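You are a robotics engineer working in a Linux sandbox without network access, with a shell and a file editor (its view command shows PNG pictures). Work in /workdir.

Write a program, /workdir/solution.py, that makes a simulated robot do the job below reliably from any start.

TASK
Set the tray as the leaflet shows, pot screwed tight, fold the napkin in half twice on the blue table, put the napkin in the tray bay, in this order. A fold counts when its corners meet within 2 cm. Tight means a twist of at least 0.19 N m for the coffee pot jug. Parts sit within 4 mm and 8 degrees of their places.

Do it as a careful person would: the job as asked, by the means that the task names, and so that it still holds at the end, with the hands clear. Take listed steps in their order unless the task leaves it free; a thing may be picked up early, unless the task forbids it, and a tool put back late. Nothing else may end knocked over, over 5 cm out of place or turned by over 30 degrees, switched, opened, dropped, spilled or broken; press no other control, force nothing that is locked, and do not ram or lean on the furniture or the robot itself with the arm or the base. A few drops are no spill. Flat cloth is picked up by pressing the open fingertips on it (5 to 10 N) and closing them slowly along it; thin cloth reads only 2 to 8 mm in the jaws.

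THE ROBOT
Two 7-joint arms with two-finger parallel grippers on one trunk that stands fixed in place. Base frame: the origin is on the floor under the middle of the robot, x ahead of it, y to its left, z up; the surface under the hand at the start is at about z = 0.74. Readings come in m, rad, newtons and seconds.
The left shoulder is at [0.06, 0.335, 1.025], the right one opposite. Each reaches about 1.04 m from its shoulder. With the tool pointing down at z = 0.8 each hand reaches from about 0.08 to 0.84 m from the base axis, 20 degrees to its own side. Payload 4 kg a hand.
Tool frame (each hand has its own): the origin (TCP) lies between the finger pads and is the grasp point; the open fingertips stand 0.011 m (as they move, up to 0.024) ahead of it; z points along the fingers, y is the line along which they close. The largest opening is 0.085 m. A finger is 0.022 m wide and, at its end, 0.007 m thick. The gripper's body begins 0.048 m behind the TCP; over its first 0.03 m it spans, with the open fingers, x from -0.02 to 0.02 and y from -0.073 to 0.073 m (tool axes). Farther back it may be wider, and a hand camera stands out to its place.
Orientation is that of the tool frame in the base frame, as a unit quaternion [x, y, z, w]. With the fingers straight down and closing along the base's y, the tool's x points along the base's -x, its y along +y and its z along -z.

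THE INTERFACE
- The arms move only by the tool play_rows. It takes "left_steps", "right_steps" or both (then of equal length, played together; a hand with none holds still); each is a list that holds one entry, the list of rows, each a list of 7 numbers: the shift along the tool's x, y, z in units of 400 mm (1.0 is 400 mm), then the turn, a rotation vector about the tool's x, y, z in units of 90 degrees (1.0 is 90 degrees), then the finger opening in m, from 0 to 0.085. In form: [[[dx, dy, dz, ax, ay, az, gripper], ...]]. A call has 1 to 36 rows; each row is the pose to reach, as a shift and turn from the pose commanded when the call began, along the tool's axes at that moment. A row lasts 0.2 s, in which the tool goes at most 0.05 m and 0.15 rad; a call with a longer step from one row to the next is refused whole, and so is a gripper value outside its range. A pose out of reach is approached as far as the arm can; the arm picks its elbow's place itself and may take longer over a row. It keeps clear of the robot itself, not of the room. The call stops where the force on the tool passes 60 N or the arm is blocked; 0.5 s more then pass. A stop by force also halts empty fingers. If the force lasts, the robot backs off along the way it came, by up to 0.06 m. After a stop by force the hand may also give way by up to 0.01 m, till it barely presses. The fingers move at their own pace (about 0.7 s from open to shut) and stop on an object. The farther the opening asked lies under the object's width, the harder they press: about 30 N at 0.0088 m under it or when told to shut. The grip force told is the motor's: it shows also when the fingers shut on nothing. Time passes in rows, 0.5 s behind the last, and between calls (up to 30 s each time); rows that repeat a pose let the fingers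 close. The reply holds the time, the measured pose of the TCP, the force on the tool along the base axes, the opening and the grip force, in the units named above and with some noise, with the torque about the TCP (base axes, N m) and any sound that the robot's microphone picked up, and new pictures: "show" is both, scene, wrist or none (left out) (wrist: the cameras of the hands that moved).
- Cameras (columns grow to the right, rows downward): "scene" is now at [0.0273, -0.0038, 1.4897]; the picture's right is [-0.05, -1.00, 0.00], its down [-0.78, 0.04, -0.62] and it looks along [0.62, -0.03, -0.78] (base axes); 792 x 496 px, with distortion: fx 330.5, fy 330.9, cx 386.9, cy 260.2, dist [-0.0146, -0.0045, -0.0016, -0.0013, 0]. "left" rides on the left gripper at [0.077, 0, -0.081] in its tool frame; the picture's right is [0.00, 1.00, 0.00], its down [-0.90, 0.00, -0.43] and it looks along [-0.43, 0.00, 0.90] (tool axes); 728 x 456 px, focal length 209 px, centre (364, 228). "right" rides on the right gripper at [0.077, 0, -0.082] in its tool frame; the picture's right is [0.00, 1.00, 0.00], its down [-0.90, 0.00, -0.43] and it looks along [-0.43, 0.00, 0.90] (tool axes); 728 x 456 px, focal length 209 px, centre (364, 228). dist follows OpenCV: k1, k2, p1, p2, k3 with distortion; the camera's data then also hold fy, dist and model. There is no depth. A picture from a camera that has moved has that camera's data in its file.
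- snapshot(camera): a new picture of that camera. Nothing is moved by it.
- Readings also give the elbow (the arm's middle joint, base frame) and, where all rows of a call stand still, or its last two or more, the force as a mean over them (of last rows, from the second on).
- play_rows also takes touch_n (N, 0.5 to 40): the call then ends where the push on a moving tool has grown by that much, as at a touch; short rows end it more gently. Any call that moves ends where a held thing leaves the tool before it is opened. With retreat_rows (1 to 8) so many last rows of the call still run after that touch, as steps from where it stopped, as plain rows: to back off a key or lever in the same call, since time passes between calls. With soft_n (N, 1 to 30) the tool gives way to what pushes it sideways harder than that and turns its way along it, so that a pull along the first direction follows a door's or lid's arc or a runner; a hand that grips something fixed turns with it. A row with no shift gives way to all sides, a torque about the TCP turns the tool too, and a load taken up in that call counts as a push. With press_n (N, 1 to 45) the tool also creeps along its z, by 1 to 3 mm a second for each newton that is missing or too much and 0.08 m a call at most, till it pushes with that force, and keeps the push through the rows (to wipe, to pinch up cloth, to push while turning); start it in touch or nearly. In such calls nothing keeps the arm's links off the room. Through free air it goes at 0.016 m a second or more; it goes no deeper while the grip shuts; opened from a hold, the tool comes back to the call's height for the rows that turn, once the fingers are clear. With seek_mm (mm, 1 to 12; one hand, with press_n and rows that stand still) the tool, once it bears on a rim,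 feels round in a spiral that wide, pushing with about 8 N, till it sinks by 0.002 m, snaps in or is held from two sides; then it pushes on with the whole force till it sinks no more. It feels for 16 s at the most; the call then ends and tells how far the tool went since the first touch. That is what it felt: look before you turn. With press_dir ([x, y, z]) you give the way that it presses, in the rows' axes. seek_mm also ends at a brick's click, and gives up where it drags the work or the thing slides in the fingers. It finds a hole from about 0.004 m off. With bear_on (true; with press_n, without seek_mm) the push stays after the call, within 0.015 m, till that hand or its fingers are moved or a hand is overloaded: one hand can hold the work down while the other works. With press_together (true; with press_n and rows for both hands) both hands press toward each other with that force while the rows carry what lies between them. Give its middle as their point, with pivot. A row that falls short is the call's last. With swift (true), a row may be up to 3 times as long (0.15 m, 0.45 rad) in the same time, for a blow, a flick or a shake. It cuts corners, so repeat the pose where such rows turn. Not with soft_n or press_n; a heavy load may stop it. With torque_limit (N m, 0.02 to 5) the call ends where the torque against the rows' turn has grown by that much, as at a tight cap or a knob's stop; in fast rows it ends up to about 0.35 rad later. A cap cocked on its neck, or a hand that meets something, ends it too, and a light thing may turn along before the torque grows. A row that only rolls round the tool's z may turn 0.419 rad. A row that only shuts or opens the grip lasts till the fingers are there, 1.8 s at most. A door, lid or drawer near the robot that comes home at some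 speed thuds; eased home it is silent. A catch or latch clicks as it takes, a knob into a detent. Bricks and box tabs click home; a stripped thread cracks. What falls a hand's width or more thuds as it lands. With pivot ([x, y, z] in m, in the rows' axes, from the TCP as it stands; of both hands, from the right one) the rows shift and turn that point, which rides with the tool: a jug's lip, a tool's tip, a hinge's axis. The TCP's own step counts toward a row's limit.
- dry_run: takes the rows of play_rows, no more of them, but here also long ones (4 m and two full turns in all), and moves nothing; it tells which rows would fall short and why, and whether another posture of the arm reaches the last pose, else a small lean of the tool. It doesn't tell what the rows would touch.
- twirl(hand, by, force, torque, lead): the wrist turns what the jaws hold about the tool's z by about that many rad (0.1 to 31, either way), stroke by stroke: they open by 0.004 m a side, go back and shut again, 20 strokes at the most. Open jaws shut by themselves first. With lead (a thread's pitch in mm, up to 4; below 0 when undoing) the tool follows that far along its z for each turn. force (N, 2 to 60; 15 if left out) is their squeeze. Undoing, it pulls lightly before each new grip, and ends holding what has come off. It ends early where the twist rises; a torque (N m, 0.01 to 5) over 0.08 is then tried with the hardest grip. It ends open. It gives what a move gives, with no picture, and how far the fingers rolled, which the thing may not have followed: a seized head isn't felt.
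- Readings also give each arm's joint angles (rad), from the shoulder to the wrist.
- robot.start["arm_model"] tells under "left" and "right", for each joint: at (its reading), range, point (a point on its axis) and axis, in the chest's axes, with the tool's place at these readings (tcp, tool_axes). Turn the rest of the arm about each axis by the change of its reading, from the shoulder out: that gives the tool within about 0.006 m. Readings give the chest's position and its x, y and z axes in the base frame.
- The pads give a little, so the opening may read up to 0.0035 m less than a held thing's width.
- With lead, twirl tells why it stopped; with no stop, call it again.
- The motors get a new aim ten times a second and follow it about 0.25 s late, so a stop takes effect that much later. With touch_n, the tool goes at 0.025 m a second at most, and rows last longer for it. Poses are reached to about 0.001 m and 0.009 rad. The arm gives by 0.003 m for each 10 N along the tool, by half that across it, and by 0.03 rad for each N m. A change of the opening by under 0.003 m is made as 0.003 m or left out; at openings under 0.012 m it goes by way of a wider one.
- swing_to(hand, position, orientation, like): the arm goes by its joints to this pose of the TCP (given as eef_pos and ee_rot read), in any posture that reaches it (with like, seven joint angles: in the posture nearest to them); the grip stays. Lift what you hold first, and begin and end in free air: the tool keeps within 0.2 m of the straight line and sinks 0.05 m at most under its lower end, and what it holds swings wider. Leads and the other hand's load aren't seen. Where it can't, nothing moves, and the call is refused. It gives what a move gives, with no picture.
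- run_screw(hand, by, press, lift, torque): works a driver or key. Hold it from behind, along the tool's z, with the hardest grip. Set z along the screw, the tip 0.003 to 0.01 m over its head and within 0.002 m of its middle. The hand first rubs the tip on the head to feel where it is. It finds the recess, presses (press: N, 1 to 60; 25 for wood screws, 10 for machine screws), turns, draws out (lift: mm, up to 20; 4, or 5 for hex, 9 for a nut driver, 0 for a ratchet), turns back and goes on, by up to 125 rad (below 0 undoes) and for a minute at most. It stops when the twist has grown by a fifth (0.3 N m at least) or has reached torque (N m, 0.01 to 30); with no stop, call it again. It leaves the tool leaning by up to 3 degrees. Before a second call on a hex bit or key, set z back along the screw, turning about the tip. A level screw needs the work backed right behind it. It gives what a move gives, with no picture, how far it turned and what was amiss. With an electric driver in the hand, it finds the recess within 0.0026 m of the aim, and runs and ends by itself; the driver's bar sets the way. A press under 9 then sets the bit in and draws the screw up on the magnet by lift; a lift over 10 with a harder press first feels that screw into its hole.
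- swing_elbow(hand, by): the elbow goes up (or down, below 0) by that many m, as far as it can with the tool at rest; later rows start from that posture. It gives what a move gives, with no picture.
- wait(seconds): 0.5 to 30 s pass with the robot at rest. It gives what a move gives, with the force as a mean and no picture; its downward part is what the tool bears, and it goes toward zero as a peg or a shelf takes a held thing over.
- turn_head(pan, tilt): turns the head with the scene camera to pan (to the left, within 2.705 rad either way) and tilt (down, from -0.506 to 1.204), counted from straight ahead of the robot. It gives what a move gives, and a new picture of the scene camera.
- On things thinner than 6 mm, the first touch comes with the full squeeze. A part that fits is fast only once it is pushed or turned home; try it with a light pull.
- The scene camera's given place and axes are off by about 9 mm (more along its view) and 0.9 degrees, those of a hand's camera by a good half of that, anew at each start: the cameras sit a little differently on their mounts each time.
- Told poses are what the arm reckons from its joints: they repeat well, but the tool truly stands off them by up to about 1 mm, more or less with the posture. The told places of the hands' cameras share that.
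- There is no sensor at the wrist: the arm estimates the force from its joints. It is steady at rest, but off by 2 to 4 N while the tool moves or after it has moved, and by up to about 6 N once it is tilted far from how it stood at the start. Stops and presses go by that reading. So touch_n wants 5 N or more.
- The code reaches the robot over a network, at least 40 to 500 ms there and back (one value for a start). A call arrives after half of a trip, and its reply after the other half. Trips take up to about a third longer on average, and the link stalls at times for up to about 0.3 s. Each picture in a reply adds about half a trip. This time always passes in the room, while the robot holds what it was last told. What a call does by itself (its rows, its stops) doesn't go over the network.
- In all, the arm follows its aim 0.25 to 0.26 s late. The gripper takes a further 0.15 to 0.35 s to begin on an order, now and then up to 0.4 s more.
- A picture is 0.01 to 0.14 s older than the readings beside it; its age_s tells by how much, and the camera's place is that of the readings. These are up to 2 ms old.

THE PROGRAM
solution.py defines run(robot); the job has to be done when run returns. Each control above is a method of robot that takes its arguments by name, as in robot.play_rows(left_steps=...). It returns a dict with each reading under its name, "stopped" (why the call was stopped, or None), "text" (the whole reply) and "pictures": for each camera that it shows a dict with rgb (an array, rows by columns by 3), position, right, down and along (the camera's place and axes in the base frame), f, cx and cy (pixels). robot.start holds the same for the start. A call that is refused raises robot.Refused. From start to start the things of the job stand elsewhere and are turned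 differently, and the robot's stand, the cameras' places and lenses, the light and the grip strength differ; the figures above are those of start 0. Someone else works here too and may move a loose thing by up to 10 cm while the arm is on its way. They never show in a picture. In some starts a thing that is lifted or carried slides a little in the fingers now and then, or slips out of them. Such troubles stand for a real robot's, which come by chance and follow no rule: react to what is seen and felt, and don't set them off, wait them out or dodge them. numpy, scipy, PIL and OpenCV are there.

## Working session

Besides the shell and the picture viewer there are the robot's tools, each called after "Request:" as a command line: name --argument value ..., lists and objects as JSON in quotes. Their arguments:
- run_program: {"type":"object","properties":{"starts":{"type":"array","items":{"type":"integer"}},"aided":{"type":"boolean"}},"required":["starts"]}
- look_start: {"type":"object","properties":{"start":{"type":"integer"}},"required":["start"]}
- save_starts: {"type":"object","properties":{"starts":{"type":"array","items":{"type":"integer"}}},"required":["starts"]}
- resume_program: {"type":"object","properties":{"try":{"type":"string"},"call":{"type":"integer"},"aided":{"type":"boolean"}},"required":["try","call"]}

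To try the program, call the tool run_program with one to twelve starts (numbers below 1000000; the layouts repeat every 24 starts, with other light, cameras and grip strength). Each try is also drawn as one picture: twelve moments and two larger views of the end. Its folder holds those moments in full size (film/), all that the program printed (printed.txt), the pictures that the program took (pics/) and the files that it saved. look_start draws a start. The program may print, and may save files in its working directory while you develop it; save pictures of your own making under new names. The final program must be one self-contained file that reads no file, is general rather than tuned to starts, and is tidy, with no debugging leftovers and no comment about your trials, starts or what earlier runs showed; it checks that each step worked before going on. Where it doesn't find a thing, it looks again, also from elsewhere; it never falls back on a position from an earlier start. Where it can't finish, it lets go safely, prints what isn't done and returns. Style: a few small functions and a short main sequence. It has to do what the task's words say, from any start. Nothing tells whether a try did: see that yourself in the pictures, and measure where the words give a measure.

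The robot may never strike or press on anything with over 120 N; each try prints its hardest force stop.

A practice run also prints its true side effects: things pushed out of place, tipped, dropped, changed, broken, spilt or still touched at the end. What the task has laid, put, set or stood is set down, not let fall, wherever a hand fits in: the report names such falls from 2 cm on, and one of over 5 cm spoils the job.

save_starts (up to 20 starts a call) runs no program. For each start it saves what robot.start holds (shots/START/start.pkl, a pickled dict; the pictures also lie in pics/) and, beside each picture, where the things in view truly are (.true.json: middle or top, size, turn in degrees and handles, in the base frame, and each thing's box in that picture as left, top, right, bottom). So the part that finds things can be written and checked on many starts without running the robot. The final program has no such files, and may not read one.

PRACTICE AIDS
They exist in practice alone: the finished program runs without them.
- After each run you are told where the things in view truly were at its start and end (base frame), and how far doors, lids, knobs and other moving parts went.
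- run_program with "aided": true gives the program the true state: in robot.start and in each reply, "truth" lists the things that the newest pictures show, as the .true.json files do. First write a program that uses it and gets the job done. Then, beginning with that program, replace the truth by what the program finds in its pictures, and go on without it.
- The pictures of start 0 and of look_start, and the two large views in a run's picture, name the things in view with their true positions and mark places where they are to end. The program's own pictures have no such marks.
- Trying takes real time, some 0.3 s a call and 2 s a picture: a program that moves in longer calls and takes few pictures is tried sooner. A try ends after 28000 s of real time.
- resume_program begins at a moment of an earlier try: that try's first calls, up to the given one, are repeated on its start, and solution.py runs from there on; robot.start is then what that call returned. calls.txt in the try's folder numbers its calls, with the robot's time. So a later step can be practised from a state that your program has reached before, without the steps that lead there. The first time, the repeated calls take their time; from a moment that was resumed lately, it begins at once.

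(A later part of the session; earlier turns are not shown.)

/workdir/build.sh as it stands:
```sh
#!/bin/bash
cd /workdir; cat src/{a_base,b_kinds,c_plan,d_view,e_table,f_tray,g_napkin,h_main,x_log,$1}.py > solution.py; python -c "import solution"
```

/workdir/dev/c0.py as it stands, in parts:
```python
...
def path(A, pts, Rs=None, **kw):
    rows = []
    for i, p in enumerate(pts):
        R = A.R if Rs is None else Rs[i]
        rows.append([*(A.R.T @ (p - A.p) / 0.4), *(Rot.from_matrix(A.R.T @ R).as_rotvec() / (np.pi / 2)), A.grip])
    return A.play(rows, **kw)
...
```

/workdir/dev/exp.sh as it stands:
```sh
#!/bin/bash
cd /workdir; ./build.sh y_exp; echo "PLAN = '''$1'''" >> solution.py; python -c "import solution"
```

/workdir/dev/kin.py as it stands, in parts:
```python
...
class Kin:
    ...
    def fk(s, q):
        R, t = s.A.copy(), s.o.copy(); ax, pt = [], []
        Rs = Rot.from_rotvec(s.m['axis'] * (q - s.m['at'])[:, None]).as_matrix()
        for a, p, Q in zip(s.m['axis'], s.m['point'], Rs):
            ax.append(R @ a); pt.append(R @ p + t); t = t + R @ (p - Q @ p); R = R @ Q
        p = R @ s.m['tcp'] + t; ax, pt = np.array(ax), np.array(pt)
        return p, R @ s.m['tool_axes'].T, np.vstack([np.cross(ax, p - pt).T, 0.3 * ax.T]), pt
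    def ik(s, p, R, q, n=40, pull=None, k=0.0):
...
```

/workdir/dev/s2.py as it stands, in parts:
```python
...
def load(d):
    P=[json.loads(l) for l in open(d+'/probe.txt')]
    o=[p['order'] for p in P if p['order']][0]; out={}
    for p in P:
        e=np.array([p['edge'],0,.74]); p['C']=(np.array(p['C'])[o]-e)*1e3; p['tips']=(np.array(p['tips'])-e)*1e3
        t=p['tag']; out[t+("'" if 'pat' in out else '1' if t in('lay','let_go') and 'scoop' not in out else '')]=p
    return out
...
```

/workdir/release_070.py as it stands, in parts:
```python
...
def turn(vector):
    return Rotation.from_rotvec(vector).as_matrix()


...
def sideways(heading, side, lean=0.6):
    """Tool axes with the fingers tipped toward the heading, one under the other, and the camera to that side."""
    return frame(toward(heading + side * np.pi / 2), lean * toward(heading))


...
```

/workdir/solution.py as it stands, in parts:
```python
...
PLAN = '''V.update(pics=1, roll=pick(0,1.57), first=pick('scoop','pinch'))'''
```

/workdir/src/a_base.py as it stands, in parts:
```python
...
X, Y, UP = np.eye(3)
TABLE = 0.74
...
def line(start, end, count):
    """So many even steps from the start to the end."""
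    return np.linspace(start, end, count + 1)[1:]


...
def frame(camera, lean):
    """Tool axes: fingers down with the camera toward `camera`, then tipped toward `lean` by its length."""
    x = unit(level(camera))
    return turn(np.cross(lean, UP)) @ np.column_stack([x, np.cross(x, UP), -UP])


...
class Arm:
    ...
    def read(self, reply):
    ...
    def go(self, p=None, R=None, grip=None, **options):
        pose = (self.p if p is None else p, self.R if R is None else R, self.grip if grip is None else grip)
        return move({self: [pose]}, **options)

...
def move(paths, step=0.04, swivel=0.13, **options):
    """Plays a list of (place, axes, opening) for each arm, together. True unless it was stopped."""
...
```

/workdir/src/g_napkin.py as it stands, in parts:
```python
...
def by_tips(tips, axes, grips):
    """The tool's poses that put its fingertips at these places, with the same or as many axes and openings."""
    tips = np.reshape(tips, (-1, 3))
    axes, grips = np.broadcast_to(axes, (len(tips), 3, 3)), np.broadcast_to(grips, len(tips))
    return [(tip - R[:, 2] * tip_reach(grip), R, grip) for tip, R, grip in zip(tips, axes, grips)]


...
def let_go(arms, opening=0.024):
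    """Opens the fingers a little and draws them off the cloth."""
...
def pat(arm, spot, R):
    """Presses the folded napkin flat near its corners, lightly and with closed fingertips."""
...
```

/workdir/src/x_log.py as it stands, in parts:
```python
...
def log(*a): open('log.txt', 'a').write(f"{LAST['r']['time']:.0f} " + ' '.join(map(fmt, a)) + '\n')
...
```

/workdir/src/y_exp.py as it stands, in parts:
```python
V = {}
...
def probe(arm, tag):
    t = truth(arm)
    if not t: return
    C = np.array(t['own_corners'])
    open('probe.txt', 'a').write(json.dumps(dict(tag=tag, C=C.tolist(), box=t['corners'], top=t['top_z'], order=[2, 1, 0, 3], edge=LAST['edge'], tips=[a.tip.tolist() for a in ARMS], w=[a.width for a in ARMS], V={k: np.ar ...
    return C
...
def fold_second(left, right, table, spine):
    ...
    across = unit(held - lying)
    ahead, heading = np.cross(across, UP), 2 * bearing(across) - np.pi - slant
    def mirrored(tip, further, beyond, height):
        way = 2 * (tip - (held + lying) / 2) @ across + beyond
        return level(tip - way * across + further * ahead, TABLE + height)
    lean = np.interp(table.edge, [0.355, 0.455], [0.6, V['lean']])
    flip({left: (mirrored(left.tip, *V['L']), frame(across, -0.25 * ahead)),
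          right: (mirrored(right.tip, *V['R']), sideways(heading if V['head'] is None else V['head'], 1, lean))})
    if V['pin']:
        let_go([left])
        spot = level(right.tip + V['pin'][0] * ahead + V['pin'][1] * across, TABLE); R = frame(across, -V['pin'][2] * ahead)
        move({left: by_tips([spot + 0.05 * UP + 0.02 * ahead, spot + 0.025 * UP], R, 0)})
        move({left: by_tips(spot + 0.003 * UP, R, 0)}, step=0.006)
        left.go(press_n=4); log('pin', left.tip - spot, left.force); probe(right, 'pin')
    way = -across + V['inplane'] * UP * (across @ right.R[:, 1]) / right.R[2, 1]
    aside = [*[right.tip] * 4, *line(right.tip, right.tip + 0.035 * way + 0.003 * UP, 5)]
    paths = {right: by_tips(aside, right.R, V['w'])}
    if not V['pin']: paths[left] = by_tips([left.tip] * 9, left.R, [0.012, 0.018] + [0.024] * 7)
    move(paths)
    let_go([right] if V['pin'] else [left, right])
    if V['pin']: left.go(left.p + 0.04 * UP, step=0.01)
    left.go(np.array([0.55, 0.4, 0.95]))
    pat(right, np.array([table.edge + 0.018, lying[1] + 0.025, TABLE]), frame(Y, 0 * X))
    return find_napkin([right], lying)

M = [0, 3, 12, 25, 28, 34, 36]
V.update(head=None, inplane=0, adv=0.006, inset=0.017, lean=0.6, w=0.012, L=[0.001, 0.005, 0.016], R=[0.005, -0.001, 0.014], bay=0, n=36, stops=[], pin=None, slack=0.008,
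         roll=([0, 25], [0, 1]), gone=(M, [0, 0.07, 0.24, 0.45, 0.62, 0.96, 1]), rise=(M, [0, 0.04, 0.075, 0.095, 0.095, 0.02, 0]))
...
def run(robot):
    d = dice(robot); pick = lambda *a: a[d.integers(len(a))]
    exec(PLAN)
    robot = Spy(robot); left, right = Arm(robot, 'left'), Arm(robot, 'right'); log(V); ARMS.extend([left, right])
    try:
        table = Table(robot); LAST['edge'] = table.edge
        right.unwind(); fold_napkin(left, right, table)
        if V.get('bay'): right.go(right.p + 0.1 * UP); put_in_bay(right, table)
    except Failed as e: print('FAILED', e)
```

```bash
cd /workdir; cat dev/kin.py | head -60; cat src/c_plan.py
```

```text
import numpy as np, pickle
from scipy.spatial.transform import Rotation as Rot
class Kin:
    def __init__(s, start, name):
        m = start['arm_model'][name]; s.m = {k: np.array(v) for k, v in m.items()}; s.o = np.array(start['chest position']); s.A = np.array(start['chest axes']).T
        s.lo, s.hi = s.m['range'].T
    def fk(s, q):
        R, t = s.A.copy(), s.o.copy(); ax, pt = [], []
        Rs = Rot.from_rotvec(s.m['axis'] * (q - s.m['at'])[:, None]).as_matrix()
        for a, p, Q in zip(s.m['axis'], s.m['point'], Rs):
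            ax.append(R @ a); pt.append(R @ p + t); t = t + R @ (p - Q @ p); R = R @ Q
        p = R @ s.m['tcp'] + t; ax, pt = np.array(ax), np.array(pt)
        return p, R @ s.m['tool_axes'].T, np.vstack([np.cross(ax, p - pt).T, 0.3 * ax.T]), pt
    def ik(s, p, R, q, n=40, pull=None, k=0.0):
        q = np.array(q, float)
        for i in range(n):
            p0, R0, J, _ = s.fk(q); e = np.r_[p - p0, 0.3 * Rot.from_matrix(R @ R0.T).as_rotvec()]
            Ji = J.T @ np.linalg.inv(J @ J.T + 1e-4 * np.eye(6)); dq = Ji @ e
            if pull is not None and i < n - 8: dq += k * (np.eye(7) - Ji @ J) @ (pull - q)
            q += dq / max(1, abs(dq).max() / 0.4)
            if pull is None and np.linalg.norm(e) < 1e-4: break
        return q, np.linalg.norm(e)
    def family(s, p, R, q):
        q, e = s.ik(p, R, q); out = [q]
        for sg in (1, -1):
            x = q.copy(); v0 = None
            for i in range(14):
                v = np.linalg.svd(s.fk(x)[2])[2][-1]; v *= np.sign(v @ v0) if v0 is not None else sg * np.sign(v[2]); v0 = v
                x, _ = s.ik(p, R, x + 0.35 * v); out = out + [x] if sg > 0 else [x] + out
        return out
# ---------------------------------------------------------------- planning

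def hand_boxes(opening):
    """Boxes (least and most x, y, z in the tool frame) that fill one half of the gripper, its camera and the wrist."""
    pad, tip = opening * 500, tip_reach(opening) * 1000
    return np.array([(-11, 11, pad, pad + 7, tip - 6, tip), (-11, 11, pad, pad + 13, tip - 37, tip - 6),
                     (-17, 17, pad, pad + 32, -48, tip - 37), (-20, 20, 0, pad / 3 + 61, -78, -48),
                     (-55, 92, 0, 25, -110, -78), (-38, 38, 0, 60, -110, -78),
                     (-45, 85, 0, 45, -180, -150)]).reshape(-1, 3, 2) / 1000


@functools.lru_cache
def hand_points(opening):
    """Points that fill the gripper, its camera and the wrist, in the tool frame."""
    grids = [np.meshgrid(*(np.linspace(a, b, 2 + int((b - a) / 0.016)) for a, b in box)) for box in hand_boxes(opening)]
    half = np.concatenate([np.reshape(grid, (3, -1)).T for grid in grids])
    return np.concatenate([half, half * [1, -1, 1]])


def clearances(points, posts):
    """The least gap between each point and upright posts (x, y, radius, top), up to 0.012."""
    across = distance.cdist(points[:, :2], posts[:, :2]) - posts[:, 2]
    return np.maximum(across, points[:, None, 2] - posts[:, 3]).min(1, initial=0.012)


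def grip_pose(kind, foot, heading, lean, tilt=(0, 0, 0)):
    """The tool's pose when it holds a part whose foot is at `foot`; heading and lean count as if that stood upright."""
    R = turn(tilt) @ facing(heading, lean)
    height = kind.low + 0.008 * np.cos(lean) + 0.011 * np.sin(lean)
    return foot + turn(tilt) @ (height * UP) - R[:, 2] * (tip_reach(kind.width) - 0.008), R


def rate_grip(arm, p, R, opening, posts):
    """How good a grip is: in reach also when raised, clear of other things, level and not far from straight ahead."""
    points, aside = p + hand_points(min(OPEN, opening)) @ R.T, abs(wrap(bearing(R[:, 0]) - bearing(p - arm.shoulder)))
    if not (arm.reaches(p, R) and arm.reaches(p + 0.05 * UP, R)) or points[:, 2].min() < TABLE:
        return -1.0
    awkward = 0.002 * aside + 0.02 * (abs(bearing(R[:, 0])) > 1.93) + 0.1 * abs(R[2, 1])
    return clearances(points, posts).min() - awkward


def clear_of_handle(heading, handle):
    """Whether jaws that close across the heading miss the jug's handle and spout."""
    return handle is None or abs(wrap(handle - heading, np.pi)) < 0.9


def plan_grips(arm, part, goal, posts):
    """The lean, and the headings for picking up and for setting down, that leave the most room."""
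    plans, kind = [], part.kind
    for lean in np.arange(max(kind.lean, norm(part.tilt) - 0.6), 1.35, 0.1):
        pick = max((rate_grip(arm, *grip_pose(kind, part.foot, h, lean, part.tilt), kind.width + 0.02, posts), h)
                   for h in HEADINGS if clear_of_handle(h, part.handle))
        put = max((rate_grip(arm, *grip_pose(kind, goal, h, lean), kind.width + 0.012, posts), h) for h in HEADINGS)
        plans.append((pick[0] + put[0] + min(pick[0], put[0]) - 0.015 * lean, lean, pick[1], put[1]))
    if not plans or max(plans)[0] < -0.5:
        raise Failed(f"the {kind.name} lies so that it cannot be gripped")
    return max(plans)[1:]


def lowest_clear(points, posts, gap):
    """How far points must be raised to pass the table and the posts by `gap`."""
    posts = posts[norm(posts[:, :2] - points[:, :2].mean(0)) < 0.25]
    over = distance.cdist(points[:, :2], posts[:, :2]) < posts[:, 2] + 0.011
    return (np.where(over, posts[:, 3], TABLE).max(1, initial=TABLE) - points[:, 2]).max() + gap


def travel(arm, p, R, grip, posts):
    """Takes the hand to a pose, clear of the posts. A load goes low and slowly, and stays above what is under it."""
    if arm.wrist_flipped and not arm.load:
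        arm.unwind()
    body, gap, step = hand_points(max(arm.width, grip)), 0.035, 0.04
    if arm.load:
        rim = arm.load.kind.radius * toward(np.arange(12) * np.pi / 6)
        rims = arm.load.foot + np.r_[rim, rim + arm.load.kind.height * UP] @ turn(-arm.load.tilt)
        body, gap, step = np.r_[body, (rims - arm.p) @ arm.R], 0.012, 0.025
    spin, across = turn_between(arm.R, R), toward(bearing(p - arm.p) + np.pi / 2)
    shares = np.linspace(0, 1, 3 + int(max(norm(p - arm.p) / (0.7 * step), norm(spin) / 0.12)))
    axes, ways = [turn(spin * share) @ arm.R for share in shares], []
    for bow in (0, 0.05, -0.05, 0.1, -0.1, 0.16, -0.16):
        for wave in (0, 0.04, -0.04):
            aside = bow * np.sin(np.pi * shares) + wave * np.sin(2 * np.pi * shares)
            track = arm.p + np.outer(shares, p - arm.p) + np.outer(aside, across)
            track[:, 0] = np.maximum(track[:, 0], min(arm.p[0], p[0], 0.55))
            need = np.array([lowest_clear(level(q) + body @ S.T, posts, gap) for q, S in zip(track, axes)])
            keep = [0, -1] if arm.load else slice(None)
            need[keep] = np.maximum(need[keep], track[keep, 2])
            need = ndimage.maximum_filter1d(need, 3)
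            track[:, 2] = (need - 1.5 * norm(track[:, None, :2] - track[:, :2])).max(1)
            cost = track[:, 2].mean() + 0.2 * norm(np.diff(track, axis=0)).sum()
            ways.append((cost + sum(not arm.reaches(q, S) for q, S in zip(track, axes)), track))
    poses = [(q, S, grip) for q, S in zip(min(ways, key=lambda way: way[0])[1], axes)]
    return move({arm: poses if arm.load else poses + [(p, R, grip)]}, step=step)
```

```bash
cd /workdir; cat > dev/t4.py <<'E'
import sys; sys.path[:0]=['.','dev']
import numpy as np, pickle
from release_070 import *
from kin import Kin
np.set_printoptions(precision=2, suppress=True, linewidth=200)
st=pickle.load(open('shots/0/start.pkl','rb'))
L,Rr=Kin(st,'left'),Kin(st,'right')
print(L.lo,L.hi)
def show(k,tip,R,q,tag):
    p=tip-R[:,2]*0.024
    q,e=k.ik(p,R,q,60); pts=k.fk(q)[3]
    print(tag,q,'err%.3f'%e,'elbow',pts[3],'wrist',pts[5]); return q
if __name__=='__main__':
  for edge in (.355,.455):
    for h,lean in ((.785,.6),(.785,.9),(1.0,1.0)):
      for side in (1,-1):
        print('edge',edge,h,lean,'side',side)
        q=np.array([-.1,1.25,1.2,2.3,-2.2,1.2,0])
        for s in (0,.25,.5,.75,1):
            hh=-h+2*h*s; ll=lean-(lean-.6)*np.sin(np.pi*s)
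            R=sideways(hh,side,ll); R=turn(np.pi*s*R[:,2])@R
            q=show(L,np.array([edge+.004,.32-.29*s,.75+.09*np.sin(np.pi*s)]),R,q,'  %.2f'%s)
E
python dev/t4.py
```

```text
[-3.05 -2.2  -3.05  0.03 -3.05 -2.04 -3.05] [3.05 2.2  3.05 2.53 3.05 2.04 3.05]
edge 0.355 0.785 0.6 side 1
  0.00 [ 0.16  1.34  1.43  2.68 -1.51  1.89  1.72] err0.000 elbow [0.47 0.27 1.12] wrist [0.23 0.45 1.03]
  0.25 [ 0.8   1.03  1.84  2.92 -1.53  1.6   1.79] err0.000 elbow [0.32 0.08 1.24] wrist [0.18 0.32 1.09]
  0.50 [ 1.82  1.32  2.06  2.66 -1.52  1.21  1.  ] err0.000 elbow [-0.03 -0.07  1.12] wrist [0.17 0.18 1.12]
  0.75 [ 2.02  1.54  1.87  2.28 -1.28  1.18  0.67] err0.000 elbow [-0.11 -0.05  1.03] wrist [0.18 0.03 1.09]
  1.00 [ 1.95  1.62  1.67  1.83 -1.11  1.31  0.63] err0.000 elbow [-0.09 -0.06  1.  ] wrist [ 0.23 -0.1   1.03]
edge 0.355 0.785 0.6 side -1
  0.00 [-0.1   0.92  0.81  2.67 -1.74  1.24 -1.37] err0.000 elbow [0.39 0.37 1.28] wrist [0.23 0.45 1.03]
  0.25 [ 0.62  0.62  0.97  2.91 -2.23  1.06 -1.12] err0.000 elbow [0.27 0.19 1.37] wrist [0.18 0.32 1.09]
  0.50 [ 1.79  0.52  1.19  2.66 -2.76  0.21 -1.16] err0.000 elbow [0.02 0.12 1.39] wrist [0.17 0.17 1.12]
  0.75 [ 1.75  0.66  0.81  2.27 -2.72 -0.34 -1.08] err0.000 elbow [0.02 0.07 1.35] wrist [0.18 0.03 1.09]
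  1.00 [ 1.44  0.87  0.36  1.81 -2.74 -0.77 -0.71] err0.000 elbow [0.11 0.01 1.29] wrist [ 0.23 -0.1   1.03]
edge 0.355 0.785 0.9 side 1
  0.00 [-0.17  1.64  1.27  2.64 -1.39  2.28  2.2 ] err0.000 elbow [0.47 0.41 0.99] wrist [0.17 0.5  0.96]
  0.25 [ 0.38  1.09  1.96  3.07 -1.19  1.8   2.31] err0.000 elbow [0.41 0.21 1.22] wrist [0.16 0.33 1.07]
  0.50 [ 1.72  1.52  2.26  2.66 -1.43  1.5   1.  ] err0.000 elbow [ 0.01 -0.09  1.04] wrist [0.17 0.18 1.12]
  0.75 [ 1.99  1.87  2.13  2.29 -1.35  1.5   0.67] err0.000 elbow [-0.09 -0.04  0.9 ] wrist [0.16 0.02 1.07]
  1.00 [ 2.    2.02  1.97  1.69 -1.16  1.61  0.5 ] err0.000 elbow [-0.08 -0.02  0.84] wrist [ 0.17 -0.15  0.96]
edge 0.355 0.785 0.9 side -1
  0.00 [-0.5   1.2   0.67  2.63 -1.6   1.53 -0.98] err0.000 elbow [0.4  0.52 1.17] wrist [0.17 0.5  0.96]
  0.25 [ 0.25  0.9   0.88  3.06 -2.17  1.53 -0.74] err0.000 elbow [0.38 0.26 1.28] wrist [0.16 0.33 1.07]
  0.50 [ 1.79  0.52  1.19  2.66 -2.76  0.21 -1.16] err0.000 elbow [0.02 0.12 1.39] wrist [0.17 0.17 1.12]
  0.75 [ 1.87  0.76  0.9   2.28 -2.75 -0.32 -1.12] err0.000 elbow [-0.02  0.05  1.33] wrist [0.16 0.02 1.07]
  1.00 [ 1.65  1.09  0.5   1.67 -2.75 -0.97 -0.81] err0.000 elbow [ 0.04 -0.04  1.22] wrist [ 0.17 -0.15  0.96]
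edge 0.355 1.0 1.0 side 1
  0.00 [-0.13  1.67  1.25  2.42 -1.35  2.32  2.2 ] err0.000 elbow [0.47 0.4  0.98] wrist [0.21 0.56 0.93]
  0.25 [ 0.19  1.12  1.77  3.05 -1.19  1.85  2.55] err0.000 elbow [0.44 0.27 1.2 ] wrist [0.17 0.35 1.07]
  0.50 [ 1.77  1.42  2.16  2.66 -1.47  1.35  1.  ] err0.000 elbow [-0.01 -0.08  1.08] wrist [0.17 0.18 1.12]
  0.75 [ 2.05  1.77  1.97  2.21 -1.25  1.33  0.45] err0.000 elbow [-0.12 -0.04  0.94] wrist [ 0.17 -0.    1.06]
  1.00 [ 1.91  1.89  1.78  1.44 -0.91  1.62  0.15] err0.000 elbow [-0.06 -0.05  0.89] wrist [ 0.21 -0.21  0.93]
edge 0.355 1.0 1.0 side -1
  0.00 [-0.47  1.21  0.69  2.41 -1.41  1.56 -1.08] err0.000 elbow [0.41 0.52 1.17] wrist [0.21 0.56 0.93]
  0.25 [ 0.05  0.92  0.84  3.04 -2.01  1.54 -0.53] err0.000 elbow [0.4  0.32 1.28] wrist [0.17 0.35 1.07]
  0.50 [ 1.79  0.52  1.18  2.66 -2.79  0.21 -1.13] err0.000 elbow [0.02 0.12 1.39] wrist [0.17 0.17 1.12]
  0.75 [ 1.87  0.8   0.88  2.21 -2.84 -0.43 -1.14] err0.000 elbow [-0.02  0.03  1.31] wrist [ 0.17 -0.    1.06]
  1.00 [ 1.59  1.21  0.53  1.42 -2.87 -1.25 -0.81] err0.000 elbow [ 0.06 -0.07  1.17] wrist [ 0.21 -0.21  0.93]
edge 0.455 0.785 0.6 side 1
  0.00 [ 0.4   1.27  1.36  2.4  -1.74  1.77  1.2 ] err0.000 elbow [0.44 0.18 1.14] wrist [0.33 0.45 1.03]
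  0.25 [ 0.95  1.16  1.66  2.59 -1.81  1.55  1.31] err0.000 elbow [0.3  0.02 1.19] wrist [0.28 0.32 1.09]
  0.50 [ 1.55  1.31  1.86  2.45 -1.69  1.21  1.04] err0.000 elbow [ 0.08 -0.08  1.13] wrist [0.27 0.18 1.12]
  0.75 [ 1.76  1.49  1.78  2.12 -1.38  1.1   0.78] err0.000 elbow [-0.01 -0.08  1.05] wrist [0.28 0.03 1.09]
  1.00 [ 1.71  1.59  1.63  1.67 -1.12  1.24  0.67] err0.000 elbow [ 0.01 -0.09  1.01] wrist [ 0.33 -0.1   1.03]
edge 0.455 0.785 0.6 side -1
  0.00 [ 0.12  0.87  0.78  2.39 -1.75  1.14 -1.82] err0.000 elbow [0.38 0.3  1.29] wrist [0.33 0.45 1.03]
  0.25 [ 0.7   0.6   0.91  2.58 -2.13  0.82 -1.47] err0.000 elbow [0.25 0.18 1.37] wrist [0.28 0.32 1.09]
  0.50 [ 1.38  0.56  1.02  2.45 -2.36  0.24 -1.37] err0.000 elbow [0.11 0.11 1.38] wrist [0.27 0.17 1.12]
  0.75 [ 1.27  0.64  0.49  2.1  -2.31 -0.4  -1.27] err0.000 elbow [0.14 0.09 1.36] wrist [0.28 0.03 1.09]
  1.00 [ 1.08  0.9   0.1   1.64 -2.46 -0.87 -0.74] err0.000 elbow [0.22 0.04 1.28] wrist [ 0.33 -0.1   1.03]
edge 0.455 0.785 0.9 side 1
  0.00 [ 0.14  1.52  1.25  2.43 -1.83  2.22  1.51] err0.000 elbow [0.48 0.28 1.04] wrist [0.27 0.5  0.96]
  0.25 [ 0.87  1.29  1.72  2.67 -1.87  1.8   1.4 ] err0.000 elbow [0.33 0.03 1.13] wrist [0.26 0.33 1.07]
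  0.50 [ 1.51  1.43  1.97  2.45 -1.67  1.37  1.01] err0.000 elbow [ 0.1  -0.09  1.08] wrist [0.27 0.18 1.12]
  0.75 [ 1.79  1.69  1.92  2.15 -1.46  1.24  0.75] err0.000 elbow [-0.02 -0.08  0.97] wrist [0.26 0.02 1.07]
  1.00 [ 1.8   1.87  1.8   1.56 -1.09  1.35  0.48] err0.000 elbow [-0.02 -0.06  0.89] wrist [ 0.27 -0.15  0.96]
edge 0.455 0.785 0.9 side -1
  0.00 [-0.23  1.07  0.62  2.42 -1.79  1.47 -1.43] err0.000 elbow [0.42 0.42 1.22] wrist [0.27 0.5  0.96]
  0.25 [ 0.55  0.65  0.79  2.66 -2.31  0.98 -1.24] err0.000 elbow [0.28 0.2  1.36] wrist [0.26 0.33 1.07]
  0.50 [ 1.32  0.52  0.93  2.45 -2.59  0.2  -1.14] err0.000 elbow [0.12 0.12 1.39] wrist [0.27 0.17 1.12]
  0.75 [ 1.55  0.78  0.82  2.14 -2.64 -0.27 -1.03] err0.000 elbow [0.07 0.03 1.32] wrist [0.26 0.02 1.07]
  1.00 [ 1.43  1.12  0.48  1.55 -2.63 -0.95 -0.73] err0.000 elbow [ 0.12 -0.04  1.21] wrist [ 0.27 -0.15  0.96]
edge 0.455 1.0 1.0 side 1
  0.00 [ 0.07  1.57  1.24  2.22 -1.74  2.31  1.62] err0.000 elbow [0.48 0.31 1.02] wrist [0.31 0.56 0.93]
  0.25 [ 0.75  1.34  1.71  2.66 -1.83  1.96  1.57] err0.000 elbow [0.37 0.06 1.12] wrist [0.27 0.35 1.06]
  0.50 [ 1.49  1.48  2.02  2.45 -1.67  1.45  1.  ] err0.000 elbow [ 0.11 -0.09  1.06] wrist [0.27 0.18 1.12]
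  0.75 [ 1.78  1.77  1.97  2.07 -1.4   1.32  0.56] err0.000 elbow [-0.01 -0.08  0.94] wrist [ 0.27 -0.    1.06]
  1.00 [ 1.68  1.9   1.86  1.29 -0.98  1.58  0.19] err0.000 elbow [ 0.03 -0.07  0.88] wrist [ 0.31 -0.21  0.93]
edge 0.455 1.0 1.0 side -1
  0.00 [-0.28  1.14  0.63  2.21 -1.57  1.57 -1.45] err0.000 elbow [0.43 0.44 1.2 ] wrist [0.31 0.56 0.93]
  0.25 [ 0.44  0.68  0.8   2.65 -2.17  1.1  -1.15] err0.000 elbow [0.31 0.22 1.35] wrist [0.27 0.35 1.07]
  0.50 [ 1.33  0.53  0.94  2.45 -2.56  0.2  -1.17] err0.000 elbow [0.12 0.12 1.39] wrist [0.27 0.17 1.12]
  0.75 [ 1.54  0.8   0.78  2.07 -2.65 -0.4  -1.13] err0.000 elbow [0.08 0.02 1.31] wrist [ 0.27 -0.    1.06]
  1.00 [ 1.36  1.24  0.46  1.27 -2.72 -1.27 -0.76] err0.000 elbow [ 0.15 -0.06  1.16] wrist [ 0.31 -0.21  0.93]
```

```bash
cd /workdir; python - <<'E'
s=open('src/y_exp.py').read()
a=s.index("    if V['pin']:\n        let_go([left])"); b=s.index("    left.go(np.array([0.55, 0.4, 0.95]))")
s=s[:a]+'''    dx, dy, dz, w, anchor, hold = V['ex']
    up = right.R[:, 1] * np.sign(right.R[2, 1])
    start = right.tip + anchor * (w - 0.012) / 2 * up
    end = start + dx * ahead + dy * across + dz * UP
    opens = [*line(right.tip, start, 4), start]
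    aside = [*opens, *line(start, end, V['en'])]
    ws = [*line(0.012, w, 4)] + [w] * (len(aside) - 4) if w > 0.012 else w
    paths = {right: by_tips(aside, right.R, ws)}
    if not hold: paths[left] = by_tips([left.tip] * len(aside), left.R, [0.012, 0.018] + [0.024] * (len(aside) - 2))
    move(paths); log('exit', right.width)
    if hold:
        probe(right, 'out'); right.go(right.p - 0.01 * X + 0.06 * UP); let_go([left])
    else: let_go([left, right], max(w, 0.024))
'''+s[b:]
s=s.replace("pat(right, np.array([table.edge + 0.018, lying[1] + 0.025, TABLE]), frame(Y, 0 * X))","pat(right, np.array([table.edge + V['pat'][0], lying[1] + V['pat'][1], TABLE]), frame(Y, 0 * X))")
s=s.replace("V.update(head=None,","V.update(ex=[0, -0.035, 0.003, 0.012, 0, 0], en=5, pat=[0.018, 0.025], head=None,")
s=s.replace("    exec(PLAN)","    exec(PLAN, dict(V=V, M=M, pick=pick, apex=lambda a: (M, [0, 0.04, min(a - 0.01, 0.075), a, a, 0.017, 0])))")
open('src/y_exp.py','w').write(s)
E
dev/exp.sh "V.update(rise=apex(0.084), en=10, ex=pick([-0.04,0,0,0.05,1,1],[-0.035,-0.035,0,0.006,0,1],[-0.03,-0.035,0,0.04,1,1]))"
```

```text
(no output)
```

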